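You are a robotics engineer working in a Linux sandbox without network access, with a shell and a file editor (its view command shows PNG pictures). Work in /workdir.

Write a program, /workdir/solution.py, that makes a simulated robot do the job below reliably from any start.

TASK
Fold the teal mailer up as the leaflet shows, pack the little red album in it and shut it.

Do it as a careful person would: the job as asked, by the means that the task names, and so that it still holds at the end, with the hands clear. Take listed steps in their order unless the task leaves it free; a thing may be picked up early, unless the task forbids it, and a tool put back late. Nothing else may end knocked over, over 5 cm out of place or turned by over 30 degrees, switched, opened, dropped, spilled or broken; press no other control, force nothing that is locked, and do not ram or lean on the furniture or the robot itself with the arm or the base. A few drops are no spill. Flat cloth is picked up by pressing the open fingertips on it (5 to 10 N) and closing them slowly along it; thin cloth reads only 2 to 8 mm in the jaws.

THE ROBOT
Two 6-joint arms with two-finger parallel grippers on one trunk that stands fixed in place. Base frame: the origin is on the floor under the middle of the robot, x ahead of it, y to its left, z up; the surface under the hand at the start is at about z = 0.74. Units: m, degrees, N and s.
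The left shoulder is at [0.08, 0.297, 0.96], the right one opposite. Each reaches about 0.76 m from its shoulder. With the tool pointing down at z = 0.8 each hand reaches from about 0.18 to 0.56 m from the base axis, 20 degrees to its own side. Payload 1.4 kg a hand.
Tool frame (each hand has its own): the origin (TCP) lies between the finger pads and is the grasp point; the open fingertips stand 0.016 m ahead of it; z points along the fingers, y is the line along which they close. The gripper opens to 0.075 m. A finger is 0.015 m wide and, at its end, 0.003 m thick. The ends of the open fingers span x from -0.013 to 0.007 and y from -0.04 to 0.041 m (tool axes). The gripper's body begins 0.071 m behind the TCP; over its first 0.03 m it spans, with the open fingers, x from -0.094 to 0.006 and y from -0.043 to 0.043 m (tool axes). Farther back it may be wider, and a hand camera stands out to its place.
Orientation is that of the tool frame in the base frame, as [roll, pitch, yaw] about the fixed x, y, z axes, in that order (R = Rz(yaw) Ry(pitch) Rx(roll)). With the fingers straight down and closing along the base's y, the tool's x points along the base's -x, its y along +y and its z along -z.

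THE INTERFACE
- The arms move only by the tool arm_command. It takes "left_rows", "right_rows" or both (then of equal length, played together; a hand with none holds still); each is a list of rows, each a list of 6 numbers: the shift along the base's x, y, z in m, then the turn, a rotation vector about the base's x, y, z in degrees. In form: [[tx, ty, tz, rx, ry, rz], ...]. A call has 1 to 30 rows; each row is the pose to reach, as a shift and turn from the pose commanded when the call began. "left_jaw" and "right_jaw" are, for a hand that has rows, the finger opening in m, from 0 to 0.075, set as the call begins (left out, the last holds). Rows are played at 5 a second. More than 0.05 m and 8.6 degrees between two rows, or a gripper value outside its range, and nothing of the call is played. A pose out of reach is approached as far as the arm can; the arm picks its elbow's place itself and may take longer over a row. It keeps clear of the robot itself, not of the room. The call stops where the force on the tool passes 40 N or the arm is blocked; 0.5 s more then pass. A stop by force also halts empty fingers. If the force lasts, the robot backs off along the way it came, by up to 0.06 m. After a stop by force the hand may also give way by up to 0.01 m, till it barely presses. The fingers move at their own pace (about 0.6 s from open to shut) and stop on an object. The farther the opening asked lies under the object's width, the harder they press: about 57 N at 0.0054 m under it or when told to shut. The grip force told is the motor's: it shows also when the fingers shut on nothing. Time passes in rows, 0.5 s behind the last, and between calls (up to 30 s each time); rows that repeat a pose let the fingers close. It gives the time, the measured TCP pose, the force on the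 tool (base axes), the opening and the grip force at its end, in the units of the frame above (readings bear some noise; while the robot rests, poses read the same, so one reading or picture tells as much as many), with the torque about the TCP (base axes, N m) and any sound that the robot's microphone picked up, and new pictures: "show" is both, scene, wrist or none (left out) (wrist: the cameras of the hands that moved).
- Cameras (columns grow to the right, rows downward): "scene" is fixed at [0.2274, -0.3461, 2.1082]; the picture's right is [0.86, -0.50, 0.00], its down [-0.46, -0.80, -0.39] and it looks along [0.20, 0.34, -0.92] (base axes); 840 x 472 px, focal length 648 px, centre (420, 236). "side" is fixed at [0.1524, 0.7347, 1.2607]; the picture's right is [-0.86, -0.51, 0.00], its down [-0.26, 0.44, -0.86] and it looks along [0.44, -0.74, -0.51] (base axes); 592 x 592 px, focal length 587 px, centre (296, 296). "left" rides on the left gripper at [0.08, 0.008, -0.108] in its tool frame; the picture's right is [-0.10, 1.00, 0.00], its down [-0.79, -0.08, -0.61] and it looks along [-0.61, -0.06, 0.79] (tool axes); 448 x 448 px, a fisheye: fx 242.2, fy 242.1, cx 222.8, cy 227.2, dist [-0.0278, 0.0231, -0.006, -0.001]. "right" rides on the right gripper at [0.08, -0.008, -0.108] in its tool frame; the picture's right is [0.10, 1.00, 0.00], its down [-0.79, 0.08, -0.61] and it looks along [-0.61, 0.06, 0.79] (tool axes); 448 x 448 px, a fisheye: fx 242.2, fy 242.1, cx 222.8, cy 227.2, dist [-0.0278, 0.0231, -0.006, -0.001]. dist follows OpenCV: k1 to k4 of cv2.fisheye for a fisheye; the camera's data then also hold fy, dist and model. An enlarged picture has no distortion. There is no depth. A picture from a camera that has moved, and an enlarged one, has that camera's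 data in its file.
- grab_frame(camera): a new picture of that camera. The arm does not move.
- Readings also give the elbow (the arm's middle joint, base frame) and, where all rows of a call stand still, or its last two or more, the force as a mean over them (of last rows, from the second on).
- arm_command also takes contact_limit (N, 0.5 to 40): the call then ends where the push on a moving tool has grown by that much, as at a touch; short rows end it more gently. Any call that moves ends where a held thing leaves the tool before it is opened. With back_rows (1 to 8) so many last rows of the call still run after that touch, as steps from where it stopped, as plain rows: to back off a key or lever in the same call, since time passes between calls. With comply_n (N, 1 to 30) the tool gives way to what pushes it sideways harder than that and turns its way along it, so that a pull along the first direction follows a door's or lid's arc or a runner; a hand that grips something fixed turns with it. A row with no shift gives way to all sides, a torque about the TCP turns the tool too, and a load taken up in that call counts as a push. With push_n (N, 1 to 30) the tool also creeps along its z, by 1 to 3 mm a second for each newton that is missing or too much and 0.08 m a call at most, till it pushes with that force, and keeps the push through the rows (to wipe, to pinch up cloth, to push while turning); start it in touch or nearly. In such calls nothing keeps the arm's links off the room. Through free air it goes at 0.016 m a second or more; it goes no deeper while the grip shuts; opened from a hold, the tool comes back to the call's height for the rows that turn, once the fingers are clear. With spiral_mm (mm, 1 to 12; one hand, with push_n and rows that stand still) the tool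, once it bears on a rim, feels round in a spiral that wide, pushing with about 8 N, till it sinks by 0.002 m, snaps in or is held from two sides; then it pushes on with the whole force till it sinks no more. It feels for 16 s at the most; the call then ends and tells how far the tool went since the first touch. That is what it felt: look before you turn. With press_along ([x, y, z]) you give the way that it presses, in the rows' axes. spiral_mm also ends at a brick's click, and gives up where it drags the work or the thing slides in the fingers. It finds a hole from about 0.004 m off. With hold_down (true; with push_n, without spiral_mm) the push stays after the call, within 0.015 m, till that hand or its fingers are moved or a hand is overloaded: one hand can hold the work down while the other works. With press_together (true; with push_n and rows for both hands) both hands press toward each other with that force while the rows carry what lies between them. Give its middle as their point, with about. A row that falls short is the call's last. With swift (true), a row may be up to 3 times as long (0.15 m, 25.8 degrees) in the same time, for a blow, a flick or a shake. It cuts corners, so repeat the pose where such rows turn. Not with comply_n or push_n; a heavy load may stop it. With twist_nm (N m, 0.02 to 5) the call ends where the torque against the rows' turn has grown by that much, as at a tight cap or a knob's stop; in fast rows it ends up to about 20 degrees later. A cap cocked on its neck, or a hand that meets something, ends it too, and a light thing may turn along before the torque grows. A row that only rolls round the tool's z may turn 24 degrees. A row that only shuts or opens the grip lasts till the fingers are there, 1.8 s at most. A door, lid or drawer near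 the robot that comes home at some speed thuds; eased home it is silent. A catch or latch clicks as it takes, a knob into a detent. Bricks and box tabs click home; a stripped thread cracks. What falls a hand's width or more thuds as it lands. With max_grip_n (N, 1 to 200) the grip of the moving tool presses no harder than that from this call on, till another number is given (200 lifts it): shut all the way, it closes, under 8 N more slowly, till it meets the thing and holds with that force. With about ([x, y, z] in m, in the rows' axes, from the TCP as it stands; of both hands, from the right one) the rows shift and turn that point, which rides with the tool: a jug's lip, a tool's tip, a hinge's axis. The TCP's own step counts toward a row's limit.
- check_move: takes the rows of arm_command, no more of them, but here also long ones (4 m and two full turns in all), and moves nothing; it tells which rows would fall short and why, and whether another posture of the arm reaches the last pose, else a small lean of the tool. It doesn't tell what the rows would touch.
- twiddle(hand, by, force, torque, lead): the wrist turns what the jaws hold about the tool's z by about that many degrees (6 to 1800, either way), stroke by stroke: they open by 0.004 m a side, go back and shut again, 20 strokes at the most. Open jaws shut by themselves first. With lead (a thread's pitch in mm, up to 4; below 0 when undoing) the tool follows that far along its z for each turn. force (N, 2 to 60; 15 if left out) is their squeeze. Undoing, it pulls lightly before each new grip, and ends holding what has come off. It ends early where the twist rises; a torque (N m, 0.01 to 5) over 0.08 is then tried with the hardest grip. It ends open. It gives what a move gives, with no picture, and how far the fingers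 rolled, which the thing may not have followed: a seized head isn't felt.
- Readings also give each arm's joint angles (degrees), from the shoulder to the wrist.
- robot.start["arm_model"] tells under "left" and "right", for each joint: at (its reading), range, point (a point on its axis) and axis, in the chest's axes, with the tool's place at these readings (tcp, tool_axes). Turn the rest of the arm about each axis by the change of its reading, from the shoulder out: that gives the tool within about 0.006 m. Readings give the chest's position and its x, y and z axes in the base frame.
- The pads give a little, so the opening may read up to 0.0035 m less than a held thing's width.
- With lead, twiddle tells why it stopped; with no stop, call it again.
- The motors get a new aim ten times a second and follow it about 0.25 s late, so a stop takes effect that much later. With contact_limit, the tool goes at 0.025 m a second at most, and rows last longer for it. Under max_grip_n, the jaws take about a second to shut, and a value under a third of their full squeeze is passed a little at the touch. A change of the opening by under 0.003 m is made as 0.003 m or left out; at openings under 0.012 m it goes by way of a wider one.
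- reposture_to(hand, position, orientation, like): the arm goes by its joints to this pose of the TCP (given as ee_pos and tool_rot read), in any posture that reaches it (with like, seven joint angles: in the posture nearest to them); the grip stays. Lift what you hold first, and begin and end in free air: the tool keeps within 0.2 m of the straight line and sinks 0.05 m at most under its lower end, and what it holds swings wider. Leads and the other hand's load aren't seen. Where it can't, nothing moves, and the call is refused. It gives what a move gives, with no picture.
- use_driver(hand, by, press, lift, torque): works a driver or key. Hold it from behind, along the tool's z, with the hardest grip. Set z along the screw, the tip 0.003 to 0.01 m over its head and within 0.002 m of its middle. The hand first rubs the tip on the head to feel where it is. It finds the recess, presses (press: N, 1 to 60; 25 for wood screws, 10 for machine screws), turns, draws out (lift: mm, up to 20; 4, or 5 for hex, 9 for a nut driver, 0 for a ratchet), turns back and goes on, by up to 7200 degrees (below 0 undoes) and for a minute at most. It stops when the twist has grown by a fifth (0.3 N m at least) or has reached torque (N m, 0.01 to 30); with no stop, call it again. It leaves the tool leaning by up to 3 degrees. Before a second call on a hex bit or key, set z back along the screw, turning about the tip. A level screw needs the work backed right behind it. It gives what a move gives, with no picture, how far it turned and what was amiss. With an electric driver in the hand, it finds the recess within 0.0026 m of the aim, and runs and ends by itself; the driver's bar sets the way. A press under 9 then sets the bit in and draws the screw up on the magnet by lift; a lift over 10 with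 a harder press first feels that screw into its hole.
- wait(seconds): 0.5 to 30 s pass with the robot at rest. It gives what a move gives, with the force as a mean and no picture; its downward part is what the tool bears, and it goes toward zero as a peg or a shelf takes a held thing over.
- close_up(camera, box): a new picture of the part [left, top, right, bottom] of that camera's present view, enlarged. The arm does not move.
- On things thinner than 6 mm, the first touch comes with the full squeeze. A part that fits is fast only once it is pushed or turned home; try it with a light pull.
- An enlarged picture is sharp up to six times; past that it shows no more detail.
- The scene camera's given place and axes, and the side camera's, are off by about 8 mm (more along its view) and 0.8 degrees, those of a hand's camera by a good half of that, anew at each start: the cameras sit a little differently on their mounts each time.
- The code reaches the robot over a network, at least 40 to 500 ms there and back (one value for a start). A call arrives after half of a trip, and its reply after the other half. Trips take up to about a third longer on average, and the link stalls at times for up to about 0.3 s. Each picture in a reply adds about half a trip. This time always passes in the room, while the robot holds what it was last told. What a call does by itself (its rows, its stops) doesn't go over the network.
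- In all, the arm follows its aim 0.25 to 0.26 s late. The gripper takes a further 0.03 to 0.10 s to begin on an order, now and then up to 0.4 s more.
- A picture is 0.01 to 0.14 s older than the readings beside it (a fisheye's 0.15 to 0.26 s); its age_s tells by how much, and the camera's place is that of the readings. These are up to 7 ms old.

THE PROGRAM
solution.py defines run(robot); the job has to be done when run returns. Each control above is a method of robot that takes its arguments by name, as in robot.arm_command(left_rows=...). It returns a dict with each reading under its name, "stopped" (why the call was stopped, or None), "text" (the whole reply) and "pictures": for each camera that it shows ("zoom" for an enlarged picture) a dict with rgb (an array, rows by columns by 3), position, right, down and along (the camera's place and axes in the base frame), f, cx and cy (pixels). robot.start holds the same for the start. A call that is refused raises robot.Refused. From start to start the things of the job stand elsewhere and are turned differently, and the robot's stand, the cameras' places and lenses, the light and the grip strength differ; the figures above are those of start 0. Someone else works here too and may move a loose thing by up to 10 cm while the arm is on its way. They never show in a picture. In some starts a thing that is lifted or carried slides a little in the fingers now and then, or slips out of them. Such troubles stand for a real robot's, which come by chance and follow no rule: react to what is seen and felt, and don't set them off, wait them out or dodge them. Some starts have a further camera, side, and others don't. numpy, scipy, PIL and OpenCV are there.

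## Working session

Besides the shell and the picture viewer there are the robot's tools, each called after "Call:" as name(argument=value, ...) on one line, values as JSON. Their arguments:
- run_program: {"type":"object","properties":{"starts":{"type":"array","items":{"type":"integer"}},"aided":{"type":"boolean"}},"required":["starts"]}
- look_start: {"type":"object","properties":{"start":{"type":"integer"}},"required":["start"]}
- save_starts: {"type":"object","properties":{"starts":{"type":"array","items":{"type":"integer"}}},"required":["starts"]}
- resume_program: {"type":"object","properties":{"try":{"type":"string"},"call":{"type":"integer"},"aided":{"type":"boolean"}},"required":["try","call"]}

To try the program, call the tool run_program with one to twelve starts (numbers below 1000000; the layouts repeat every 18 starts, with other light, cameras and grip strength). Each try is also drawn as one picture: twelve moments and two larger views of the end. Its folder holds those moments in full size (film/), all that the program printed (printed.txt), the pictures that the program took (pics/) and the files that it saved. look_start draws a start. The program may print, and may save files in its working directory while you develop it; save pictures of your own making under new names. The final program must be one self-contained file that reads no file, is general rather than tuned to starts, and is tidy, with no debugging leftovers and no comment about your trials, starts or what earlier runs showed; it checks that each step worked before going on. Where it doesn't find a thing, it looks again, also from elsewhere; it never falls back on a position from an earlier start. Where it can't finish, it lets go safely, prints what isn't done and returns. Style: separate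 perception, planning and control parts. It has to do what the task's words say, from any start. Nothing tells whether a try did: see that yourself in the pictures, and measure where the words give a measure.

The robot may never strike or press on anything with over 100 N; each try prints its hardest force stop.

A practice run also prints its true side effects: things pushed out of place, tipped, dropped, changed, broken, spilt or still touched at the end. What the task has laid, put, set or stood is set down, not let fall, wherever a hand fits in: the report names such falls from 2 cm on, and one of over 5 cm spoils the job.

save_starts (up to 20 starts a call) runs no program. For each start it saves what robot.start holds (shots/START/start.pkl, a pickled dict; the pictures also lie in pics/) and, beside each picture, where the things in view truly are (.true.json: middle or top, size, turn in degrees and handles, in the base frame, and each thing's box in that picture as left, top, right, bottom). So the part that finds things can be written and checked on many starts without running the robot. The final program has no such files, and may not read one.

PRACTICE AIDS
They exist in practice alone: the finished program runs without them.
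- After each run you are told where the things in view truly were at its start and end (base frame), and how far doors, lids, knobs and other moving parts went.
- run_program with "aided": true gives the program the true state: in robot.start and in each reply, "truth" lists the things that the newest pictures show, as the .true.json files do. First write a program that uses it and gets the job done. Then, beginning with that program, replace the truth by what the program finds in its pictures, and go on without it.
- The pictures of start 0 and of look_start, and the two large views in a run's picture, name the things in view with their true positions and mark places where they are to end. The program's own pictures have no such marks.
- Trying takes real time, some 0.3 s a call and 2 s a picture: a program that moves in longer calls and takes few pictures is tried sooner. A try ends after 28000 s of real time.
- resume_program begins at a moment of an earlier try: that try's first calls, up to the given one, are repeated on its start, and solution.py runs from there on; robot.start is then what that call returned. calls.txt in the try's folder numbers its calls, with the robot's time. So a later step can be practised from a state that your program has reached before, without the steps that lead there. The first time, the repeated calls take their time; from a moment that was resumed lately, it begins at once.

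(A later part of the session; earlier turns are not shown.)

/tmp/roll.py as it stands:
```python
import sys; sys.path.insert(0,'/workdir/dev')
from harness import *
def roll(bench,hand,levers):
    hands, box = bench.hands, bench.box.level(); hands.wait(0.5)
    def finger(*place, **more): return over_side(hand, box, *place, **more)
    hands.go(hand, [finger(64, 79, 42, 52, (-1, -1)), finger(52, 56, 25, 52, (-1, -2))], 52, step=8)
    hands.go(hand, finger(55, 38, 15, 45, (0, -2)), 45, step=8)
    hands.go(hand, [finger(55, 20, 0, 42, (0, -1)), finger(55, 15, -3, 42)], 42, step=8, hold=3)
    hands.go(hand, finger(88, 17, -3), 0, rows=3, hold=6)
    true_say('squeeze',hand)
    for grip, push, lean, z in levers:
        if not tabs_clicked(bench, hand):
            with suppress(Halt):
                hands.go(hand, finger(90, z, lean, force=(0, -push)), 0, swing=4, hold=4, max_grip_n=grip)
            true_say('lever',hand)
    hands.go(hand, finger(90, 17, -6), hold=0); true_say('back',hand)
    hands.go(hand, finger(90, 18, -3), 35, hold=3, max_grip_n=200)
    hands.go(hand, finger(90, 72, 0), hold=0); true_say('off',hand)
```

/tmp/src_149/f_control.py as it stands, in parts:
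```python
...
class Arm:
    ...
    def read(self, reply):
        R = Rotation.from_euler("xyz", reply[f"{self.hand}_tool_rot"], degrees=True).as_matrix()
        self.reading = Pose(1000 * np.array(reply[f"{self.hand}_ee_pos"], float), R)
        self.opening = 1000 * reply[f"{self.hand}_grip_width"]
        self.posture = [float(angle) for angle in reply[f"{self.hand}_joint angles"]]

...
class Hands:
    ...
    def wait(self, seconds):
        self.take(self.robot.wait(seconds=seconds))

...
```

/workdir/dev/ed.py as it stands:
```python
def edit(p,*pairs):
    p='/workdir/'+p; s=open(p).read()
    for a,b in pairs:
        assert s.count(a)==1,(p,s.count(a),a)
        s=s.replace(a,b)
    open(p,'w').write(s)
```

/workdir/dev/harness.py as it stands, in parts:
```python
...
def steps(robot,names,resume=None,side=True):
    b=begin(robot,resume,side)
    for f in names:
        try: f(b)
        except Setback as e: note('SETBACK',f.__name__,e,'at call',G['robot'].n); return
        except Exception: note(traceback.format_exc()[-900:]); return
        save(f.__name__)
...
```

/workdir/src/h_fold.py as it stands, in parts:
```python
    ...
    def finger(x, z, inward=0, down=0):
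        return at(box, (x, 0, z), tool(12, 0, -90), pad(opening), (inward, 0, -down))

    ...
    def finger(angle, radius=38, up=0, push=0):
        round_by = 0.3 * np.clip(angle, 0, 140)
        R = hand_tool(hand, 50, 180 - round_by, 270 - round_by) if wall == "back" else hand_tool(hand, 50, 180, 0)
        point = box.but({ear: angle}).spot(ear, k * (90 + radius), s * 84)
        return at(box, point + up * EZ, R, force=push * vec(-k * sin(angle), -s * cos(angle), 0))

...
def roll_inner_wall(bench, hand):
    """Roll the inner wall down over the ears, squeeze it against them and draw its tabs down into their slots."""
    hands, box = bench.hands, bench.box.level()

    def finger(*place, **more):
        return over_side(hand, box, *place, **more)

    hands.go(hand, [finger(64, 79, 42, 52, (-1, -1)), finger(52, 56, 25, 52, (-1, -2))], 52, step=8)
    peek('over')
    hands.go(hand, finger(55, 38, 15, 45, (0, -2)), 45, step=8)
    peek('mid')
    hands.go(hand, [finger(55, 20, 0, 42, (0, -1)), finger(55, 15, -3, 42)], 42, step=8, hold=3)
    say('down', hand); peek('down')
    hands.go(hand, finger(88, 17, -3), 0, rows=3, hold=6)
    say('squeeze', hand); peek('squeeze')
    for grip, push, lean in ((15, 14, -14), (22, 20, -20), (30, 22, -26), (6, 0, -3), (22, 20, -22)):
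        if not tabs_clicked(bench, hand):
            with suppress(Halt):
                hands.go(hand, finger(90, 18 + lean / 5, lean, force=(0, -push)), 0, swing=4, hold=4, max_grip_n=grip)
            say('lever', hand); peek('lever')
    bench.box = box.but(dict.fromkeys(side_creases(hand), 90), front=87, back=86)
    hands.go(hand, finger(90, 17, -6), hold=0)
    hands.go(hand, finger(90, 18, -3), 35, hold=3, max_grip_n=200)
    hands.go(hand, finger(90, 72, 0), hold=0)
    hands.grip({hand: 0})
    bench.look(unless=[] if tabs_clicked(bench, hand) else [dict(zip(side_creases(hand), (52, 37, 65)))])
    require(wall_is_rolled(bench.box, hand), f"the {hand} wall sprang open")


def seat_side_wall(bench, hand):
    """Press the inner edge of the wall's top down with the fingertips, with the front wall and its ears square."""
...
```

```bash
cd /workdir; grep -n -A40 "raise done at call 273" runs/154_start404/notes.txt | head -40; echo; cat runs/155_start404/notes.txt | tail -20; cat /tmp/sprung.py; cat dev/res.sh; sed -n 1,60p src/b_mailer.py
```

```text
7:=== raise done at call 273
8-  [275] peek over:  li=62 f=90 lt=44 lfe=90 lo=90 lbe=91 b=81
9-  [277] peek mid:  li=73 f=90 lt=54 lfe=89 lo=86 lbe=91 b=81
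10-  [278] down l [-81  -9  19] e=[-4  4  3] F=[-4  0  2] w=40.5
11-  [279] peek down:  li=83 f=90 lt=60 lfe=90 lo=90 lbe=93 b=81
12-  [280] squeeze l [-93 -10  20] e=[-5  2  3] F=[-5  1  0] w=8.7
13-  [281] peek squeeze:  li=116 f=90 lt=63 lfe=90 lo=90 lbe=90 b=82
14-  [282] lever l [-97 -11  18] e=[-7  1  2] F=[-6  1 17] w=16.5
15-  [283] peek lever:  li=111 f=90 lt=69 lfe=90 lo=90 lbe=90 b=83
16-   ! 284 ['left hand out of reach, approached as far as the arm can: row 1 (row 1: the arm would meet the other arm; short by 0.003 m and 1.0 degrees)']
17-  [285] lever l [-99  -9  19] e=[0 0 0] F=[-2 -2  2] w=17.4
18-  [286] peek lever:  li=109 f=90 lt=71 lfe=90 lo=90 lbe=90 b=83
19-   ! 287 ['left hand out of reach, approached as far as the arm can: row 3 (row 3: the arm would meet the other arm; short by 0.007 m and 1.0 degrees)']
20-  [288] lever l [-100  -10   19] e=[0 0 0] F=[-3 -1  3] w=18.3
21-  [289] peek lever:  li=109 f=90 lt=72 lfe=90 lo=90 lbe=90 b=83
22-  [290] lever l [-94 -13  18] e=[-4 -1  0] F=[0 1 0] w=9.6
23-  [291] peek lever:  li=112 f=90 lt=68 lfe=90 lo=90 lbe=90 b=83
24-   ! 292 ['left hand out of reach, approached as far as the arm can: row 6 (row 6: the arm would meet the other arm; short by 0.007 m and 2.0 degrees)']
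25-  [293] lever l [-100  -13   17] e=[0 0 0] F=[-2  0  3] w=18.3
26-  [294] peek lever:  li=102 f=90 lt=78 lfe=90 lo=90 lbe=90 b=83
27-  [302] look [380  36] -94 z0 p-1 r0 n623 b3 | dxy=[0 0] dyaw=0 tilt=0 li=66(+3) f=90 lt=45(-3) lfe=87(+3) lo=52 lbe=89 b=82
28-SETBACK fold_left_wall the left wall sprang open at call 302

  [279] peek squeeze:  lt=62 li=118 f=90 lo=90 lfe=90 lbe=90 b=82
      true-frame tip [-87.6 -10.1  19.5] z=[-0.1  0.3 -0.9] F=[-4.  1.  0.] w=8.7 other [ 53. -58.  28.] box [380.  36.] -94.4
  [281] peek lever:  lt=67 li=113 f=90 lo=90 lfe=90 lbe=90 b=83
      true-frame tip [-92.7 -12.   17.6] z=[-0.2  0.3 -0.9] F=[-6.  1. 16.] w=16.2 other [ 53. -58.  28.] box [380.  35.] -94.4
  [283] peek lever:  lt=68 li=112 f=90 lo=90 lfe=90 lbe=90 b=83
      true-frame tip [-93.8 -14.3  16.1] z=[-0.2  0.3 -0.9] F=[-4.  3. 26.] w=16.5 other [ 53. -58.  28.] box [380.  35.] -94.4
  [285] peek lever:  lt=69 li=111 f=90 lo=90 lfe=90 lbe=90 b=83
      true-frame tip [-94.6 -16.8  12.3] z=[-0.3  0.3 -0.9] F=[-4.  3. 29.] w=16.5 other [ 53. -58.  28.] box [380.  35.] -94.4
  [287] peek lever:  lt=71 li=110 f=90 lo=90 lfe=90 lbe=90 b=83
      true-frame tip [-95.1 -17.   11.2] z=[-0.3  0.3 -0.9] F=[-7.  1. 31.] w=18.0 other [ 53. -58.  28.] box [380.  35.] -94.4
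  [289] peek back:  lt=67 li=113 f=90 lo=90 lfe=90 lbe=90 b=83
      true-frame tip [-89.8 -11.7  15.8] z=[-0.1  0.3 -0.9] F=[-2.  4.  1.] w=11.4 other [ 53. -58.  28.] box [380.  35.] -94.4
  [292] peek off:  lt=45 li=67 f=90 lo=52 lfe=87 lbe=89 b=82
      true-frame tip [-79.2 -10.2  77.1] z=[ 0.   0.4 -0.9] F=[-0. -0. -1.] w=35.4 other [ 53. -58.  28.] box [380.  35.] -94.4
=== <lambda> done at call 292
exec(open('/tmp/roll.py').read())
def first(b):
    G['skip']=100; G['nopeek']=True; roll(b,'left',[]); b.hands.grip({'left':0}); G['skip']=0; G['nopeek']=False
    b.box=b.box.but(dict(zip(side_creases('left'), (52, 37, 65,88,88)))); before=b.box
    recover(b,before,{'right'}); b.attempt=1
#!/bin/bash
# res.sh RUN CALL FIRST [LAST]: stub that resumes there
cat > /workdir/solution.py <<EOF
import sys; sys.path.insert(0,'/workdir/dev')
from harness import *
def run(robot): stages(robot,$3,${4:-99},resume=('$1',$2))
EOF
from a_math import *

CARD = 3.0


def arc(cx, cy, radius, start, end, n=6):
    return [(cx + radius * cos(a), cy + radius * sin(a)) for a in np.linspace(start, end, n)]


def blank():
    """Panels of the flat blank: parent, a point of the crease, the way out from it, outline."""
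    panels = {
        "base": (None, None, None, [(-93.2, -59), (93.2, -59), (93.2, 59), (-93.2, 59)]),
        "front": ("base", (0, -59), -EY, [(-90, -59), (-90, -111.3), *arc(0, -111.3, 10, 180, 0), (90, -111.3), (90, -59)]),
        "back": ("base", (0, 59), EY, [(-90, 59), (90, 59), (90, 112.3), (-90, 112.3)]),
        "lid": ("back", (0, 112.3), EY, [(-82, 112.3), (82, 112.3), (82, 226.7), (-82, 226.7)]),
        "tuck": ("lid", (0, 226.7), EY, [(-77.5, 226.7), (77.5, 226.7), *arc(57.5, 253, 20, 0, 90), *arc(-57.5, 253, 20, 90, 180)]),
    }
    ear = [(89.9, 61.5), (141, 61.5), (145, 65), (145, 93), (120, 108), (89.9, 109.5)]
    inner = [(153.1, 56), (204.5, 53)]
    halves = {
        "front ear": ("front", 89.9, [(x, -y) for x, y in ear]),
        "back ear": ("back", 89.9, ear),
        "wing": ("lid", 82, [(82, 115), (95, 119.5), (110, 135), (126, 165), (126, 204), (82, 219)]),
        "outer": ("base", 93.2, [(93.2, -59.5), (146.4, -59.5), (146.4, 59.5), (93.2, 59.5)]),
        "top": ("outer", 146.4, [(146.4, -56.3), (153.1, -56.3), (153.1, 56.3), (146.4, 56.3)]),
        "inner": ("top", 153.1, inner + [(x, -y) for x, y in inner[::-1]]),
    }
    for side, k in (("left", -1), ("right", 1)):
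        for name, (parent, crease, outline) in halves.items():
            parent = parent if parent in panels else f"{side} {parent}"
            panels[f"{side} {name}"] = (parent, (k * crease, 0), k * EX, [(k * x, y) for x, y in outline])
    return panels


PANELS = blank()
HINGES = list(PANELS)[1:]
POSE = ["x", "y", "z", "yaw", "pitch", "roll"]


def paint_blank():
    """Panel number of each square millimetre of the flat blank, -1 beside it."""
    image = np.full((500, 500), -1, "i2")
    for i, (*_, outline) in enumerate(PANELS.values()):
        cv2.fillPoly(image, [np.round((np.array(outline) + BLANK_ORIGIN) * 8).astype("i4")], i, shift=3)
    return image


BLANK_ORIGIN = vec(250, 170)
BLANK = paint_blank()


def panel_at(points):
    cell = np.clip(np.nan_to_num(points[..., :2]) + BLANK_ORIGIN + 0.5, 0, 499).astype(int)
    return BLANK[cell[..., 1], cell[..., 0]]


class Rim:
    """Points along all outlines in the flat blank."""
```

```bash
cd /workdir; cat > solution.py <<'EOF'
exec(open('/tmp/roll.py').read())
def run(robot): steps(robot,[lambda b: roll(b,'left',[(15,14,-14,16)]+[(6,0,-1,18),(22,14,-17,16)]*5)],resume=('154_start404',273))
EOF
```

```text
(no output)
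```

Call:
resume_program(try="154_start404", call=276, aided=true)

```text
start 404: the program ran to its end; ended at 563 s after 34 calls; force stops 0; side effects: swap box front is still touched; picture: runs/156_start404/film.png
truly, at the start (base frame, m): teal mailer middle [0.469, 0.113, 0.741], turned -73.0 degrees; little red album middle [0.653, -0.064, 0.751], turned -2.0 degrees; teal mailer inside top [0.473, 0.114, 0.743], turned -73.0 degrees; teal mailer left front ear middle [0.355, 0.2, 0.741], turned to -0.0 degrees (shut 90.0, open 0.0); teal mailer front wall middle [0.388, 0.088, 0.741], turned to 0.0 degrees (shut 90.0, open 0.0); teal mailer left outer wall middle [0.434, 0.228, 0.741], turned to -0.0 degrees (shut 90.0, open 0.0); teal mailer left wall top middle [0.426, 0.257, 0.741], turned to 0.0 degrees (shut 90.0, open 0.0); teal mailer left inner wall middle [0.417, 0.285, 0.741], turned to 0.0 degrees (shut 90.0, open 0.0); teal mailer left back ear middle [0.516, 0.248, 0.741], turned to 0.0 degrees (shut 90.0, open 0.0); teal mailer back wall middle [0.551, 0.138, 0.741], turned to -0.0 degrees (shut 90.0, open 0.0); teal mailer right front ear middle [0.422, -0.022, 0.741], turned to -0.0 degrees (shut 90.0, open 0.0); teal mailer right outer wall middle [0.504, -0.002, 0.741], turned to -0.0 degrees (shut 90.0, open 0.0); teal mailer right wall top middle [0.512, -0.03, 0.741], turned to 0.0 degrees (shut 90.0, open 0.0); teal mailer left lid wing middle [0.604, 0.26, 0.741], turned to 0.0 degrees (shut 90.0, open 0.0); teal mailer right back ear middle [0.583, 0.027, 0.741], turned to 0.0 degrees (shut 90.0, open 0.0); teal mailer lid middle [0.631, 0.162, 0.741], turned to -0.0 degrees (shut 90.0, open 0.0)
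truly, at the end (base frame, m): teal mailer middle [0.386, 0.037, 0.745], turned -95.0 degrees; little red album middle [0.603, -0.176, 0.751], turned -11.0 degrees; teal mailer inside top [0.39, 0.037, 0.746], turned -95.0 degrees; teal mailer left wall top middle [0.392, 0.126, 0.8], turned to 74.9 degrees (shut 90.0, open 0.0); teal mailer front wall middle [0.327, 0.041, 0.77], turned to 90.3 degrees (shut 90.0, open 0.0); teal mailer left front ear middle [0.36, 0.129, 0.771], turned to 89.5 degrees (shut 90.0, open 0.0); teal mailer left inner wall middle [0.392, 0.123, 0.775], turned to 104.1 degrees (shut 90.0, open 0.0); teal mailer right front ear middle [0.317, -0.074, 0.767], turned to -0.7 degrees (shut 90.0, open 0.0); teal mailer left outer wall middle [0.393, 0.13, 0.773], turned to 89.7 degrees (shut 90.0, open 0.0); teal mailer left back ear middle [0.426, 0.124, 0.773], turned to 89.5 degrees (shut 90.0, open 0.0); teal mailer right outer wall middle [0.376, -0.083, 0.742], turned to 0.8 degrees (shut 90.0, open 0.0); teal mailer left lid wing middle [0.454, 0.131, 0.859], turned to 1.3 degrees (shut 90.0, open 0.0); teal mailer right wall top middle [0.374, -0.112, 0.742], turned to 0.3 degrees (shut 90.0, open 0.0); teal mailer lid middle [0.447, 0.03, 0.855], turned to 0.6 degrees (shut 90.0, open 0.0); teal mailer back wall middle [0.445, 0.032, 0.772], turned to 88.1 degrees (shut 90.0, open 0.0); teal mailer right back ear middle [0.436, -0.084, 0.768], turned to -0.8 degrees (shut 90.0, open 0.0)
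truly, parts that move: teal mailer left front ear turns from 90 (shut) to 0 (open) degrees: -0 at the start, -0 to 90 on the way, 89.5 at the end; teal mailer front wall turns from 90 (shut) to 0 (open) degrees: 0 at the start, 0 to 90.8 on the way, 90.3 at the end; teal mailer left outer wall turns from 90 (shut) to 0 (open) degrees: -0 at the start, -0 to 90.5 on the way, 89.7 at the end; teal mailer left wall top turns from 90 (shut) to 0 (open) degrees: 0 at the start, 0 to 79.4 on the way, 74.9 at the end; teal mailer left inner wall turns from 90 (shut) to 0 (open) degrees: 0 at the start, 0 to 117.3 on the way, 104.1 at the end; teal mailer left back ear turns from 90 (shut) to 0 (open) degrees: 0 at the start, 0 to 92.6 on the way, 89.5 at the end; teal mailer back wall turns from 90 (shut) to 0 (open) degrees: -0 at the start, -0 to 88.1 on the way, 88.1 at the end; teal mailer right front ear turns from 90 (shut) to 0 (open) degrees: -0 at the start, -0.7 to -0 on the way, -0.7 at the end
```

```bash
cd /workdir; grep -v true-frame runs/156_start404/notes.txt | cut -c1-200
```

```text
  [279] peek squeeze:  lt=62 li=117 f=90 lo=90 lfe=90 lbe=90 b=82
  [281] peek lever:  lt=67 li=112 f=90 lo=90 lfe=90 lbe=90 b=83
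  [283] peek lever:  lt=67 li=113 f=91 lo=90 lfe=90 lbe=90 b=83
   ! 284 ['left hand out of reach, approached as far as the arm can: row 7 (row 7: the arm would meet the other arm; short by 0.003 m and 1.0 degrees)']
  [286] peek lever:  lt=76 li=104 f=91 lo=90 lfe=90 lbe=90 b=83
  [288] peek lever:  lt=70 li=110 f=91 lo=90 lfe=90 lbe=90 b=83
  [290] peek lever:  lt=79 li=101 f=91 lo=90 lfe=90 lbe=90 b=84
   ! 291 ['stopped in row 7 (left hand): the held thing left the tool; the commanded pose is now the measured one']
  [292] peek lever:  lt=76 li=104 f=91 lo=90 lfe=90 lbe=90 b=88
  [294] peek lever:  lt=76 li=104 f=91 lo=90 lfe=90 lbe=90 b=88
   ! 295 ['stopped in row 6 (left hand): the held thing left the tool; the commanded pose is now the measured one']
  [296] peek lever:  lt=75 li=105 f=90 lo=90 lfe=90 lbe=90 b=88
  [298] peek lever:  lt=76 li=105 f=90 lo=90 lfe=90 lbe=90 b=88
   ! 299 ['stopped in row 5 (left hand): the held thing left the tool; the commanded pose is now the measured one']
  [300] peek lever:  lt=74 li=106 f=90 lo=90 lfe=90 lbe=90 b=88
  [302] peek lever:  lt=76 li=104 f=90 lo=90 lfe=90 lbe=90 b=88
  [304] peek back: tilt=2 lt=76 li=104 f=90 lo=90 lfe=90 lbe=90 b=88
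  [307] peek off:  lt=75 li=104 f=90 lo=90 lfe=90 lbe=90 b=88
=== <lambda> done at call 307
```

```bash
cd /workdir; python - <<'EOF'
import sys; sys.path.insert(0,'dev')
from ed import edit
edit('src/h_fold.py',("""    for grip, push, lean in ((15, 14, -14), (22, 20, -20), (30, 22, -26), (6, 0, -3), (22, 20, -22)):
""","""    for grip, push, lean in [(15, 14, -14)] + 4 * [(6, 0, -1), (22, 14, -16)]:
"""),("finger(90, 18 + lean / 5, lean, force","finger(90, 18 + lean / 7, lean, force"),
('''"""Roll the inner wall down over the ears, squeeze it against them and draw its tabs down into their slots."""''','''"""Roll the inner wall down over the ears, squeeze it against them and ratchet its tabs down into their slots."""'''))
EOF
cat > solution.py <<'EOF'
import sys; sys.path.insert(0,'/workdir/dev')
from harness import *
def run(robot): steps(robot,[lambda b: (b.hands.wait(0.5),roll_inner_wall(b,'left')), lambda b: seat_side_wall(b,'left')],resume=('150_start404',256))
EOF
```

```text
(no output)
```

Call:
resume_program(try="149_start404", call=249, aided=true)

```text
start 404: the program ran to its end; ended at 542 s after 59 calls; force stops 0; side effects: swap box front is still touched; picture: runs/157_start404/film.png
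truly, at the start (base frame, m): teal mailer middle [0.469, 0.113, 0.741], turned -73.0 degrees; little red album middle [0.653, -0.064, 0.751], turned -2.0 degrees; teal mailer inside top [0.473, 0.114, 0.743], turned -73.0 degrees; teal mailer left front ear middle [0.355, 0.2, 0.741], turned to -0.0 degrees (shut 90.0, open 0.0); teal mailer front wall middle [0.388, 0.088, 0.741], turned to 0.0 degrees (shut 90.0, open 0.0); teal mailer left outer wall middle [0.434, 0.228, 0.741], turned to -0.0 degrees (shut 90.0, open 0.0); teal mailer left wall top middle [0.426, 0.257, 0.741], turned to 0.0 degrees (shut 90.0, open 0.0); teal mailer left inner wall middle [0.417, 0.285, 0.741], turned to 0.0 degrees (shut 90.0, open 0.0); teal mailer left back ear middle [0.516, 0.248, 0.741], turned to 0.0 degrees (shut 90.0, open 0.0); teal mailer back wall middle [0.551, 0.138, 0.741], turned to -0.0 degrees (shut 90.0, open 0.0); teal mailer right front ear middle [0.422, -0.022, 0.741], turned to -0.0 degrees (shut 90.0, open 0.0); teal mailer right outer wall middle [0.504, -0.002, 0.741], turned to -0.0 degrees (shut 90.0, open 0.0); teal mailer right wall top middle [0.512, -0.03, 0.741], turned to 0.0 degrees (shut 90.0, open 0.0); teal mailer left lid wing middle [0.604, 0.26, 0.741], turned to 0.0 degrees (shut 90.0, open 0.0); teal mailer right back ear middle [0.583, 0.027, 0.741], turned to 0.0 degrees (shut 90.0, open 0.0); teal mailer lid middle [0.631, 0.162, 0.741], turned to -0.0 degrees (shut 90.0, open 0.0)
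truly, at the end (base frame, m): teal mailer middle [0.381, 0.042, 0.741], turned -93.0 degrees; little red album middle [0.603, -0.176, 0.751], turned -11.0 degrees; teal mailer inside top [0.385, 0.042, 0.743], turned -93.0 degrees; teal mailer left wall top middle [0.386, 0.132, 0.794], turned to 93.0 degrees (shut 90.0, open 0.0); teal mailer front wall middle [0.323, 0.045, 0.768], turned to 91.5 degrees (shut 90.0, open 0.0); teal mailer right front ear middle [0.316, -0.071, 0.767], turned to -0.7 degrees (shut 90.0, open 0.0); teal mailer left inner wall middle [0.386, 0.128, 0.768], turned to 86.2 degrees (shut 90.0, open 0.0); teal mailer left outer wall middle [0.386, 0.135, 0.768], turned to 89.7 degrees (shut 90.0, open 0.0); teal mailer left front ear middle [0.353, 0.134, 0.766], turned to 89.6 degrees (shut 90.0, open 0.0); teal mailer left lid wing middle [0.448, 0.14, 0.853], turned to 1.3 degrees (shut 90.0, open 0.0); teal mailer left back ear middle [0.42, 0.13, 0.768], turned to 89.7 degrees (shut 90.0, open 0.0); teal mailer right outer wall middle [0.375, -0.078, 0.742], turned to 0.8 degrees (shut 90.0, open 0.0); teal mailer right wall top middle [0.373, -0.108, 0.742], turned to 0.3 degrees (shut 90.0, open 0.0); teal mailer lid middle [0.443, 0.039, 0.852], turned to 0.7 degrees (shut 90.0, open 0.0); teal mailer back wall middle [0.441, 0.039, 0.768], turned to 88.0 degrees (shut 90.0, open 0.0); teal mailer right back ear middle [0.435, -0.077, 0.767], turned to -0.8 degrees (shut 90.0, open 0.0)
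truly, parts that move: teal mailer left front ear turns from 90 (shut) to 0 (open) degrees: -0 at the start, -0 to 92.2 on the way, 89.6 at the end; teal mailer front wall turns from 90 (shut) to 0 (open) degrees: 0 at the start, 0 to 91.5 on the way, 91.5 at the end; teal mailer left outer wall turns from 90 (shut) to 0 (open) degrees: -0 at the start, -0 to 90.5 on the way, 89.7 at the end; teal mailer left wall top turns from 90 (shut) to 0 (open) degrees: 0 at the start, 0 to 94.3 on the way, 93 at the end; teal mailer left inner wall turns from 90 (shut) to 0 (open) degrees: 0 at the start, 0 to 112.7 on the way, 86.2 at the end; teal mailer left back ear turns from 90 (shut) to 0 (open) degrees: 0 at the start, 0 to 95.4 on the way, 89.7 at the end; teal mailer back wall turns from 90 (shut) to 0 (open) degrees: -0 at the start, -0 to 88 on the way, 88 at the end; teal mailer right front ear turns from 90 (shut) to 0 (open) degrees: -0 at the start, -0.8 to -0 on the way, -0.7 at the end
```

```bash
cd /workdir; grep -v true-frame runs/157_start404/notes.txt | cut -c1-200 | grep -v " seat l"
```

```text
  [259] peek over:  lt=72 li=13 f=89 lo=90 lfe=92 lbe=95 b=82
  [261] peek mid:  lt=79 li=37 f=88 lo=90 lfe=90 lbe=95 b=82
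  [262] down l [-76  -7  20] e=[0 6 4] F=[-2 -2  2] w=42.3
  [263] peek down:  lt=83 li=55 f=88 lo=90 lfe=90 lbe=94 b=84
  [264] squeeze l [-89  -7  20] e=[-1  4  3] F=[-2  1  1] w=8.7
  [265] peek squeeze:  lt=67 li=113 f=88 lo=90 lfe=90 lbe=90 b=83
  [266] lever l [-93  -9  18] e=[-3  3  2] F=[-4  1 18] w=15.9
  [267] peek lever:  lt=78 li=102 f=89 lo=90 lfe=90 lbe=90 b=84
  [268] lever l [-92 -20  12] e=[-2 -7 -5] F=[1 2 0] w=9.3
  [269] peek lever:  lt=74 li=106 f=89 lo=90 lfe=90 lbe=90 b=84
   ! 270 ['heard: click, click']
  [270] lever l [-95 -21   9] e=[-5 -8 -6] F=[-6  0 14] w=18.0
  [271] peek lever:  lt=81 li=100 f=89 lo=90 lfe=90 lbe=90 b=84
  [279] look [379  31] -94 z0 p-0 r0 n798 b4 | dxy=[1 0] dyaw=-0 tilt=0 lt=80(+10) li=100(-10) f=89 b=88
=== <lambda> done at call 279
  [284] look [383  39] -93 z-0 p-1 r-0 n780 b4 | dxy=[0 0] dyaw=0 tilt=0 lt=80(+10) li=100(-10) f=91 b=88
  [290] peek seat:  lt=84 li=96 f=91 b=88
  [292] peek seat:  f=91 b=88
  [298] peek seat:  f=91 b=88
  [300] peek seat:  lt=94 li=86 f=91 b=88
  [307] peek seat:  lt=93 li=86 f=92 b=88
  [309] peek seat:  lt=93 li=86 f=92 b=88
  [315] look [383  39] -93 z-0 p-1 r0 n780 b4 | dxy=[0 0] dyaw=-0 tilt=0 lt=93(-3) li=86(+4) f=92 b=88
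=== <lambda> done at call 315
```

```bash
cd /workdir; python dev/build.py; wc -l solution.py; diff solution.py /tmp/solution_149.py
```

```text
2089 lines; longest 154 ; unused: []
2089 solution.py
1563c1563
<     """Roll the inner wall down over the ears, squeeze it against them and ratchet its tabs down into their slots."""
---
>     """Roll the inner wall down over the ears, squeeze it against them and draw its tabs down into their slots."""
1573c1573
<     for grip, push, lean in [(15, 14, -14)] + 4 * [(6, 0, -1), (22, 14, -16)]:
---
>     for grip, push in ((15, 14), (22, 20)):
1576c1576
<                 hands.go(hand, finger(90, 18 + lean / 7, lean, force=(0, -push)), 0, swing=4, hold=4, max_grip_n=grip)
---
>                 hands.go(hand, finger(90, 16, -13, force=(0, -push)), 0, swing=4, hold=4, max_grip_n=grip)
```

Call:
run_program(starts=[414,415,416,417,418,419,420,421,422,423,424,425])

```text
start 414: the program ran to its end; ended at 1159 s after 650 calls; force stops 0; side effects: none; picture: runs/158_start414/film.png
truly, at the start (base frame, m): teal mailer middle [0.379, 0.133, 0.741], turned -105.0 degrees; little red album middle [0.526, -0.137, 0.751], turned -45.0 degrees; teal mailer inside top [0.383, 0.132, 0.743], turned -105.0 degrees; teal mailer left front ear middle [0.328, 0.267, 0.741], turned to -0.0 degrees (shut 90.0, open 0.0); teal mailer front wall middle [0.297, 0.156, 0.741], turned to 0.0 degrees (shut 90.0, open 0.0); teal mailer left outer wall middle [0.41, 0.249, 0.741], turned to -0.0 degrees (shut 90.0, open 0.0); teal mailer left wall top middle [0.418, 0.278, 0.741], turned to 0.0 degrees (shut 90.0, open 0.0); teal mailer left inner wall middle [0.426, 0.306, 0.741], turned to 0.0 degrees (shut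 90.0, open 0.0); teal mailer left back ear middle [0.491, 0.223, 0.741], turned to 0.0 degrees (shut 90.0, open 0.0); teal mailer back wall middle [0.462, 0.111, 0.741], turned to -0.0 degrees (shut 90.0, open 0.0); teal mailer right front ear middle [0.267, 0.044, 0.741], turned to -0.0 degrees (shut 90.0, open 0.0); teal mailer right outer wall middle [0.347, 0.018, 0.741], turned to -0.0 degrees (shut 90.0, open 0.0); teal mailer right wall top middle [0.339, -0.011, 0.741], turned to 0.0 degrees (shut 90.0, open 0.0); teal mailer right back ear middle [0.43, 0.0, 0.741], turned to 0.0 degrees (shut 90.0, open 0.0); teal mailer left lid wing middle [0.571, 0.186, 0.741], turned to 0.0 degrees (shut 90.0, open 0.0); teal mailer lid middle [0.542, 0.089, 0.741], turned to -0.0 degrees (shut 90.0, open 0.0)
truly, at the end (base frame, m): teal mailer middle [0.402, -0.034, 0.741], turned -54.0 degrees; little red album middle [0.405, -0.036, 0.754], turned 36.0 degrees; teal mailer inside top [0.405, -0.032, 0.743], turned -54.0 degrees; teal mailer right front ear middle [0.428, -0.126, 0.767], turned to 89.5 degrees (shut 90.0, open 0.0); teal mailer right wall top middle [0.455, -0.107, 0.794], turned to 93.1 degrees (shut 90.0, open 0.0); teal mailer front wall middle [0.354, -0.069, 0.768], turned to 89.5 degrees (shut 90.0, open 0.0); teal mailer tuck flap middle [0.356, -0.067, 0.767], turned to 88.1 degrees (shut 90.0, open 0.0); teal mailer right outer wall middle [0.457, -0.11, 0.768], turned to 89.5 degrees (shut 90.0, open 0.0); teal mailer right lid wing middle [0.45, -0.101, 0.773], turned to 88.8 degrees (shut 90.0, open 0.0); teal mailer right inner wall middle [0.452, -0.104, 0.768], turned to 86.1 degrees (shut 90.0, open 0.0); teal mailer left wall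 top middle [0.349, 0.039, 0.795], turned to 88.0 degrees (shut 90.0, open 0.0); teal mailer left back ear middle [0.376, 0.058, 0.766], turned to 89.5 degrees (shut 90.0, open 0.0); teal mailer left outer wall middle [0.347, 0.042, 0.768], turned to 89.5 degrees (shut 90.0, open 0.0); teal mailer left inner wall middle [0.351, 0.036, 0.769], turned to 91.2 degrees (shut 90.0, open 0.0); teal mailer left lid wing middle [0.354, 0.033, 0.773], turned to 88.8 degrees (shut 90.0, open 0.0); teal mailer right back ear middle [0.481, -0.088, 0.766], turned to 89.5 degrees (shut 90.0, open 0.0)
truly, parts that move: teal mailer left front ear turns from 90 (shut) to 0 (open) degrees: -0 at the start, -11.6 to 144.3 on the way, 89.5 at the end; teal mailer front wall turns from 90 (shut) to 0 (open) degrees: 0 at the start, 0 to 140.2 on the way, 89.5 at the end; teal mailer left outer wall turns from 90 (shut) to 0 (open) degrees: -0 at the start, -0 to 90.5 on the way, 89.5 at the end; teal mailer left wall top turns from 90 (shut) to 0 (open) degrees: 0 at the start, 0 to 93.9 on the way, 88 at the end; teal mailer left inner wall turns from 90 (shut) to 0 (open) degrees: 0 at the start, -1.7 to 111.2 on the way, 91.2 at the end; teal mailer left back ear turns from 90 (shut) to 0 (open) degrees: 0 at the start, -10.2 to 150.3 on the way, 89.5 at the end; teal mailer back wall turns from 90 (shut) to 0 (open) degrees: -0 at the start, -0 to 92.3 on the way, 90.9 at the end; teal mailer right front ear turns from 90 (shut) to 0 (open) degrees: -0 at the start, -11.6 to 134.1 on the way, 89.5 at the end
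Trying again, because the finger lost the tuck flap's edge

start 415: the program ran to its end; ended at 1076 s after 652 calls; force stops 0; side effects: none; picture: runs/158_start415/film.png
truly, at the start (base frame, m): teal mailer middle [0.286, 0.099, 0.741], turned -66.0 degrees; little red album middle [0.543, -0.035, 0.751], turned -164.0 degrees; teal mailer inside top [0.29, 0.101, 0.743], turned -66.0 degrees; teal mailer right inner wall middle [0.358, -0.065, 0.741], turned to 0.0 degrees (shut 90.0, open 0.0); teal mailer right wall top middle [0.347, -0.038, 0.741], turned to 0.0 degrees (shut 90.0, open 0.0); teal mailer right front ear middle [0.256, -0.041, 0.741], turned to -0.0 degrees (shut 90.0, open 0.0); teal mailer right outer wall middle [0.335, -0.011, 0.741], turned to -0.0 degrees (shut 90.0, open 0.0); teal mailer right back ear middle [0.41, 0.027, 0.741], turned to 0.0 degrees (shut 90.0, open 0.0); teal mailer left outer wall middle [0.238, 0.209, 0.741], turned to -0.0 degrees (shut 90.0, open 0.0); teal mailer left back ear middle [0.317, 0.239, 0.741], turned to 0.0 degrees (shut 90.0, open 0.0); teal mailer left wall top middle [0.226, 0.236, 0.741], turned to 0.0 degrees (shut 90.0, open 0.0); teal mailer left inner wall middle [0.214, 0.263, 0.741], turned to 0.0 degrees (shut 90.0, open 0.0); teal mailer front wall middle [0.208, 0.065, 0.741], turned to 0.0 degrees (shut 90.0, open 0.0); teal mailer back wall middle [0.365, 0.133, 0.741], turned to -0.0 degrees (shut 90.0, open 0.0); teal mailer left front ear middle [0.163, 0.171, 0.741], turned to -0.0 degrees (shut 90.0, open 0.0); teal mailer left lid wing middle [0.402, 0.26, 0.741], turned to 0.0 degrees (shut 90.0, open 0.0)
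truly, at the end (base frame, m): teal mailer middle [0.424, 0.022, 0.741], turned -51.0 degrees; little red album middle [0.427, 0.019, 0.754], turned -141.0 degrees; teal mailer inside top [0.427, 0.024, 0.743], turned -51.0 degrees; teal mailer left wall top middle [0.367, 0.091, 0.794], turned to 92.1 degrees (shut 90.0, open 0.0); teal mailer left back ear middle [0.392, 0.112, 0.766], turned to 89.5 degrees (shut 90.0, open 0.0); teal mailer left outer wall middle [0.365, 0.094, 0.768], turned to 89.5 degrees (shut 90.0, open 0.0); teal mailer left inner wall middle [0.369, 0.088, 0.768], turned to 87.2 degrees (shut 90.0, open 0.0); teal mailer left lid wing middle [0.372, 0.085, 0.773], turned to 88.8 degrees (shut 90.0, open 0.0); mailer leaflet middle [0.634, 0.506, 0.873], turned -46.0 degrees; teal mailer right front ear middle [0.456, -0.069, 0.767], turned to 89.5 degrees (shut 90.0, open 0.0); teal mailer back wall middle [0.47, 0.059, 0.768], turned to 90.9 degrees (shut 90.0, open 0.0); teal mailer lid middle [0.425, 0.022, 0.792], turned to 91.4 degrees (shut 90.0, open 0.0); teal mailer front wall middle [0.379, -0.016, 0.768], turned to 89.6 degrees (shut 90.0, open 0.0); teal mailer tuck flap middle [0.381, -0.014, 0.767], turned to 88.1 degrees (shut 90.0, open 0.0); teal mailer right wall top middle [0.482, -0.048, 0.794], turned to 92.1 degrees (shut 90.0, open 0.0); teal mailer right outer wall middle [0.484, -0.051, 0.768], turned to 89.5 degrees (shut 90.0, open 0.0)
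truly, parts that move: teal mailer right inner wall turns from 90 (shut) to 0 (open) degrees: 0 at the start, 0 to 107 on the way, 87.1 at the end; teal mailer right wall top turns from 90 (shut) to 0 (open) degrees: 0 at the start, 0 to 99.5 on the way, 92.1 at the end; teal mailer right front ear turns from 90 (shut) to 0 (open) degrees: -0 at the start, -11.6 to 135.6 on the way, 89.5 at the end; teal mailer right outer wall turns from 90 (shut) to 0 (open) degrees: -0 at the start, -1 to 90.5 on the way, 89.5 at the end; teal mailer right back ear turns from 90 (shut) to 0 (open) degrees: 0 at the start, -1.1 to 133.1 on the way, 89.5 at the end; teal mailer left outer wall turns from 90 (shut) to 0 (open) degrees: -0 at the start, -0.1 to 90.5 on the way, 89.5 at the end; teal mailer left back ear turns from 90 (shut) to 0 (open) degrees: 0 at the start, -9.2 to 155.5 on the way, 89.5 at the end; teal mailer left wall top turns from 90 (shut) to 0 (open) degrees: 0 at the start, 0 to 94.6 on the way, 92.1 at the end

start 416: the program ran to its end; ended at 1302 s after 700 calls; force stops 0; side effects: none; picture: runs/158_start416/film.png
truly, at the start (base frame, m): teal mailer middle [0.348, 0.107, 0.741], turned -29.0 degrees; little red album middle [0.642, -0.091, 0.751], turned -81.0 degrees; teal mailer inside top [0.35, 0.111, 0.743], turned -29.0 degrees; teal mailer back wall middle [0.389, 0.182, 0.741], turned to -0.0 degrees (shut 90.0, open 0.0); teal mailer left back ear middle [0.286, 0.236, 0.741], turned to 0.0 degrees (shut 90.0, open 0.0); teal mailer left outer wall middle [0.243, 0.164, 0.741], turned to -0.0 degrees (shut 90.0, open 0.0); teal mailer lid middle [0.429, 0.256, 0.741], turned to -0.0 degrees (shut 90.0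, open 0.0); teal mailer left lid wing middle [0.341, 0.306, 0.741], turned to 0.0 degrees (shut 90.0, open 0.0); teal mailer left wall top middle [0.216, 0.179, 0.741], turned to 0.0 degrees (shut 90.0, open 0.0); teal mailer left inner wall middle [0.191, 0.193, 0.741], turned to 0.0 degrees (shut 90.0, open 0.0); teal mailer right back ear middle [0.49, 0.126, 0.741], turned to 0.0 degrees (shut 90.0, open 0.0); teal mailer front wall middle [0.307, 0.032, 0.741], turned to 0.0 degrees (shut 90.0, open 0.0); teal mailer left front ear middle [0.206, 0.088, 0.741], turned to -0.0 degrees (shut 90.0, open 0.0); teal mailer right lid wing middle [0.519, 0.209, 0.741], turned to 0.0 degrees (shut 90.0, open 0.0); teal mailer right outer wall middle [0.453, 0.05, 0.741], turned to -0.0 degrees (shut 90.0, open 0.0); teal mailer tuck flap middle [0.467, 0.327, 0.741], turned to -0.0 degrees (shut 90.0, open 0.0)
truly, at the end (base frame, m): teal mailer middle [0.35, -0.113, 0.741], turned -83.0 degrees; little red album middle [0.356, -0.119, 0.754], turned 8.0 degrees; teal mailer inside top [0.354, -0.113, 0.743], turned -83.0 degrees; teal mailer right wall top middle [0.361, -0.203, 0.794], turned to 93.1 degrees (shut 90.0, open 0.0); teal mailer right lid wing middle [0.358, -0.196, 0.802], turned to 87.9 degrees (shut 90.0, open 0.0); teal mailer right front ear middle [0.329, -0.207, 0.766], turned to 89.5 degrees (shut 90.0, open 0.0); teal mailer right outer wall middle [0.362, -0.206, 0.768], turned to 89.5 degrees (shut 90.0, open 0.0); teal mailer right inner wall middle [0.361, -0.199, 0.768], turned to 86.1 degrees (shut 90.0, open 0.0); teal mailer right back ear middle [0.394, -0.199, 0.767], turned to 89.5 degrees (shut 90.0, open 0.0); teal mailer tuck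 flap middle [0.286, -0.121, 0.832], turned to 54.5 degrees (shut 90.0, open 0.0); teal mailer front wall middle [0.292, -0.12, 0.768], turned to 90.6 degrees (shut 90.0, open 0.0); teal mailer lid middle [0.357, -0.113, 0.819], turned to 64.4 degrees (shut 90.0, open 0.0); teal mailer back wall middle [0.409, -0.106, 0.768], turned to 90.3 degrees (shut 90.0, open 0.0); teal mailer left lid wing middle [0.338, -0.032, 0.802], turned to 87.9 degrees (shut 90.0, open 0.0); teal mailer left wall top middle [0.34, -0.024, 0.794], turned to 92.2 degrees (shut 90.0, open 0.0); teal mailer left front ear middle [0.307, -0.028, 0.766], turned to 89.5 degrees (shut 90.0, open 0.0)
truly, parts that move: teal mailer back wall turns from 90 (shut) to 0 (open) degrees: -0 at the start, -0 to 92.3 on the way, 90.3 at the end; teal mailer left back ear turns from 90 (shut) to 0 (open) degrees: 0 at the start, -10 to 151.2 on the way, 89.5 at the end; teal mailer left outer wall turns from 90 (shut) to 0 (open) degrees: -0 at the start, -0.1 to 90.5 on the way, 89.5 at the end; teal mailer lid turns from 90 (shut) to 0 (open) degrees: -0 at the start, -0.6 to 88 on the way, 64.4 at the end; teal mailer left lid wing turns from 90 (shut) to 0 (open) degrees: 0 at the start, -3 to 94.2 on the way, 87.9 at the end; teal mailer left wall top turns from 90 (shut) to 0 (open) degrees: 0 at the start, -0.3 to 94.8 on the way, 92.2 at the end; teal mailer left inner wall turns from 90 (shut) to 0 (open) degrees: 0 at the start, -1 to 111.5 on the way, 87.1 at the end; teal mailer right back ear turns from 90 (shut) to 0 (open) degrees: 0 at the start, -1.2 to 140.8 on the way, 89.5 at the end
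Trying again, because the finger lost the tuck flap's edge
Trying again, because the mailer has slid too far from its place
Trying again, because the right hand found no way
Trying again, because the right hand found no way
Not done, because the right hand found no way: tuck the lid in

start 417: the program ran to its end; ended at 982 s after 658 calls; force stops 0; side effects: none; picture: runs/158_start417/film.png
truly, at the start (base frame, m): teal mailer middle [0.402, 0.168, 0.741], turned -118.0 degrees; little red album middle [0.428, -0.157, 0.751], turned 89.0 degrees; teal mailer inside top [0.405, 0.166, 0.743], turned -118.0 degrees; teal mailer front wall middle [0.327, 0.208, 0.741], turned to 0.0 degrees (shut 90.0, open 0.0); teal mailer left front ear middle [0.383, 0.31, 0.741], turned to -0.0 degrees (shut 90.0, open 0.0); teal mailer left outer wall middle [0.459, 0.273, 0.741], turned to -0.0 degrees (shut 90.0, open 0.0); teal mailer left wall top middle [0.473, 0.299, 0.741], turned to 0.0 degrees (shut 90.0, open 0.0); teal mailer right front ear middle [0.272, 0.106, 0.741], turned to -0.0 degrees (shut 90.0, open 0.0); teal mailer left inner wall middle [0.487, 0.325, 0.741], turned to 0.0 degrees (shut 90.0, open 0.0); teal mailer back wall middle [0.477, 0.127, 0.741], turned to -0.0 degrees (shut 90.0, open 0.0); teal mailer right outer wall middle [0.344, 0.062, 0.741], turned to -0.0 degrees (shut 90.0, open 0.0); teal mailer left back ear middle [0.531, 0.229, 0.741], turned to 0.0 degrees (shut 90.0, open 0.0); teal mailer right wall top middle [0.33, 0.036, 0.741], turned to 0.0 degrees (shut 90.0, open 0.0); teal mailer right back ear middle [0.421, 0.026, 0.741], turned to 0.0 degrees (shut 90.0, open 0.0); teal mailer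 right inner wall middle [0.316, 0.01, 0.741], turned to 0.0 degrees (shut 90.0, open 0.0); teal mailer lid middle [0.551, 0.087, 0.741], turned to -0.0 degrees (shut 90.0, open 0.0)
truly, at the end (base frame, m): teal mailer middle [0.424, 0.022, 0.741], turned -52.0 degrees; little red album middle [0.427, 0.018, 0.754], turned -143.0 degrees; teal mailer inside top [0.427, 0.025, 0.743], turned -52.0 degrees; teal mailer left wall top middle [0.368, 0.093, 0.794], turned to 91.9 degrees (shut 90.0, open 0.0); teal mailer left back ear middle [0.394, 0.114, 0.766], turned to 89.5 degrees (shut 90.0, open 0.0); teal mailer left outer wall middle [0.366, 0.096, 0.768], turned to 89.5 degrees (shut 90.0, open 0.0); teal mailer left inner wall middle [0.371, 0.09, 0.768], turned to 87.3 degrees (shut 90.0, open 0.0); teal mailer left lid wing middle [0.373, 0.087, 0.773], turned to 88.8 degrees (shut 90.0, open 0.0); teal mailer left front ear middle [0.342, 0.073, 0.767], turned to 89.5 degrees (shut 90.0, open 0.0); teal mailer right front ear middle [0.453, -0.069, 0.767], turned to 89.5 degrees (shut 90.0, open 0.0); teal mailer right wall top middle [0.479, -0.049, 0.794], turned to 93.2 degrees (shut 90.0, open 0.0); teal mailer front wall middle [0.377, -0.014, 0.768], turned to 89.7 degrees (shut 90.0, open 0.0); teal mailer tuck flap middle [0.38, -0.012, 0.767], turned to 88.0 degrees (shut 90.0, open 0.0); teal mailer right outer wall middle [0.482, -0.051, 0.768], turned to 89.5 degrees (shut 90.0, open 0.0); teal mailer right lid wing middle [0.475, -0.042, 0.773], turned to 88.8 degrees (shut 90.0, open 0.0); teal mailer right inner wall middle [0.477, -0.046, 0.768], turned to 86.1 degrees (shut 90.0, open 0.0)
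truly, parts that move: teal mailer front wall turns from 90 (shut) to 0 (open) degrees: 0 at the start, 0 to 140.1 on the way, 89.7 at the end; teal mailer left front ear turns from 90 (shut) to 0 (open) degrees: -0 at the start, -11.5 to 144.7 on the way, 89.5 at the end; teal mailer left outer wall turns from 90 (shut) to 0 (open) degrees: -0 at the start, -0 to 90.5 on the way, 89.5 at the end; teal mailer left wall top turns from 90 (shut) to 0 (open) degrees: 0 at the start, 0 to 95.8 on the way, 91.9 at the end; teal mailer right front ear turns from 90 (shut) to 0 (open) degrees: -0 at the start, -11.5 to 138.8 on the way, 89.5 at the end; teal mailer left inner wall turns from 90 (shut) to 0 (open) degrees: 0 at the start, -1.6 to 111.1 on the way, 87.3 at the end; teal mailer back wall turns from 90 (shut) to 0 (open) degrees: -0 at the start, -0.1 to 92.3 on the way, 90.8 at the end; teal mailer right outer wall turns from 90 (shut) to 0 (open) degrees: -0 at the start, -1 to 90.5 on the way, 89.5 at the end
Trying again, because the tuck flap did not stay folded

start 418: the program ran to its end; ended at 902 s after 599 calls; force stops 0; side effects: none; picture: runs/158_start418/film.png
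truly, at the start (base frame, m): teal mailer middle [0.316, 0.151, 0.741], turned -67.0 degrees; little red album middle [0.632, -0.11, 0.751], turned 34.0 degrees; teal mailer inside top [0.319, 0.152, 0.743], turned -67.0 degrees; teal mailer left outer wall middle [0.27, 0.261, 0.741], turned to -0.0 degrees (shut 90.0, open 0.0); teal mailer front wall middle [0.237, 0.118, 0.741], turned to 0.0 degrees (shut 90.0, open 0.0); teal mailer left front ear middle [0.193, 0.225, 0.741], turned to -0.0 degrees (shut 90.0, open 0.0); teal mailer left wall top middle [0.258, 0.289, 0.741], turned to 0.0 degrees (shut 90.0, open 0.0); teal mailer back wall middle [0.395, 0.183, 0.741], turned to -0.0 degrees (shut 90.0, open 0.0); teal mailer left back ear middle [0.349, 0.29, 0.741], turned to 0.0 degrees (shut 90.0, open 0.0); teal mailer left inner wall middle [0.247, 0.316, 0.741], turned to 0.0 degrees (shut 90.0, open 0.0); teal mailer right outer wall middle [0.362, 0.04, 0.741], turned to -0.0 degrees (shut 90.0, open 0.0); teal mailer right front ear middle [0.282, 0.011, 0.741], turned to -0.0 degrees (shut 90.0, open 0.0); teal mailer right back ear middle [0.438, 0.076, 0.741], turned to 0.0 degrees (shut 90.0, open 0.0); teal mailer lid middle [0.472, 0.216, 0.741], turned to -0.0 degrees (shut 90.0, open 0.0); teal mailer right wall top middle [0.373, 0.012, 0.741], turned to 0.0 degrees (shut 90.0, open 0.0); teal mailer left lid wing middle [0.435, 0.31, 0.741], turned to 0.0 degrees (shut 90.0, open 0.0)
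truly, at the end (base frame, m): teal mailer middle [0.415, 0.024, 0.741], turned -46.0 degrees; little red album middle [0.42, 0.018, 0.754], turned 44.0 degrees; teal mailer inside top [0.418, 0.026, 0.743], turned -46.0 degrees; teal mailer left back ear middle [0.376, 0.111, 0.766], turned to 89.5 degrees (shut 90.0, open 0.0); teal mailer left wall top middle [0.352, 0.089, 0.794], turned to 92.1 degrees (shut 90.0, open 0.0); teal mailer left outer wall middle [0.35, 0.091, 0.768], turned to 89.5 degrees (shut 90.0, open 0.0); teal mailer left inner wall middle [0.355, 0.086, 0.768], turned to 87.1 degrees (shut 90.0, open 0.0); teal mailer left lid wing middle [0.358, 0.083, 0.773], turned to 88.8 degrees (shut 90.0, open 0.0); teal mailer left front ear middle [0.329, 0.065, 0.767], turned to 89.5 degrees (shut 90.0, open 0.0); teal mailer right front ear middle [0.454, -0.064, 0.767], turned to 89.5 degrees (shut 90.0, open 0.0); teal mailer back wall middle [0.457, 0.064, 0.768], turned to 90.8 degrees (shut 90.0, open 0.0); teal mailer front wall middle [0.373, -0.017, 0.768], turned to 89.6 degrees (shut 90.0, open 0.0); teal mailer tuck flap middle [0.375, -0.015, 0.767], turned to 88.0 degrees (shut 90.0, open 0.0); teal mailer lid middle [0.416, 0.024, 0.792], turned to 91.5 degrees (shut 90.0, open 0.0); mailer leaflet middle [0.675, 0.475, 0.873], turned -49.0 degrees; teal mailer right wall top middle [0.478, -0.041, 0.794], turned to 93.0 degrees (shut 90.0, open 0.0)
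truly, parts that move: teal mailer left outer wall turns from 90 (shut) to 0 (open) degrees: -0 at the start, -0 to 90.5 on the way, 89.5 at the end; teal mailer front wall turns from 90 (shut) to 0 (open) degrees: 0 at the start, 0 to 140.7 on the way, 89.6 at the end; teal mailer left front ear turns from 90 (shut) to 0 (open) degrees: -0 at the start, -12.6 to 141.7 on the way, 89.5 at the end; teal mailer left wall top turns from 90 (shut) to 0 (open) degrees: 0 at the start, 0 to 96 on the way, 92.1 at the end; teal mailer back wall turns from 90 (shut) to 0 (open) degrees: -0 at the start, -0 to 92.3 on the way, 90.8 at the end; teal mailer left back ear turns from 90 (shut) to 0 (open) degrees: 0 at the start, -10.1 to 148 on the way, 89.5 at the end; teal mailer left inner wall turns from 90 (shut) to 0 (open) degrees: 0 at the start, -0.3 to 105.6 on the way, 87.1 at the end; teal mailer right outer wall turns from 90 (shut) to 0 (open) degrees: -0 at the start, -1 to 90.5 on the way, 89.5 at the end

start 419: the program ran to its end; ended at 1027 s after 604 calls; force stops 0; side effects: none; picture: runs/158_start419/film.png
truly, at the start (base frame, m): teal mailer middle [0.384, 0.166, 0.741], turned -28.0 degrees; little red album middle [0.686, -0.102, 0.751], turned -71.0 degrees; teal mailer inside top [0.386, 0.17, 0.743], turned -28.0 degrees; teal mailer left outer wall middle [0.279, 0.223, 0.741], turned to -0.0 degrees (shut 90.0, open 0.0); teal mailer left back ear middle [0.322, 0.295, 0.741], turned to 0.0 degrees (shut 90.0, open 0.0); teal mailer left wall top middle [0.252, 0.238, 0.741], turned to 0.0 degrees (shut 90.0, open 0.0); teal mailer back wall middle [0.425, 0.241, 0.741], turned to -0.0 degrees (shut 90.0,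 open 0.0); teal mailer left front ear middle [0.242, 0.147, 0.741], turned to -0.0 degrees (shut 90.0, open 0.0); teal mailer left inner wall middle [0.227, 0.252, 0.741], turned to 0.0 degrees (shut 90.0, open 0.0); teal mailer front wall middle [0.343, 0.091, 0.741], turned to 0.0 degrees (shut 90.0, open 0.0); teal mailer left lid wing middle [0.377, 0.365, 0.741], turned to 0.0 degrees (shut 90.0, open 0.0); teal mailer lid middle [0.465, 0.315, 0.741], turned to -0.0 degrees (shut 90.0, open 0.0); teal mailer right outer wall middle [0.49, 0.109, 0.741], turned to -0.0 degrees (shut 90.0, open 0.0); teal mailer right back ear middle [0.526, 0.185, 0.741], turned to 0.0 degrees (shut 90.0, open 0.0); teal mailer right front ear middle [0.446, 0.037, 0.741], turned to -0.0 degrees (shut 90.0, open 0.0); teal mailer right wall top middle [0.516, 0.095, 0.741], turned to 0.0 degrees (shut 90.0, open 0.0)
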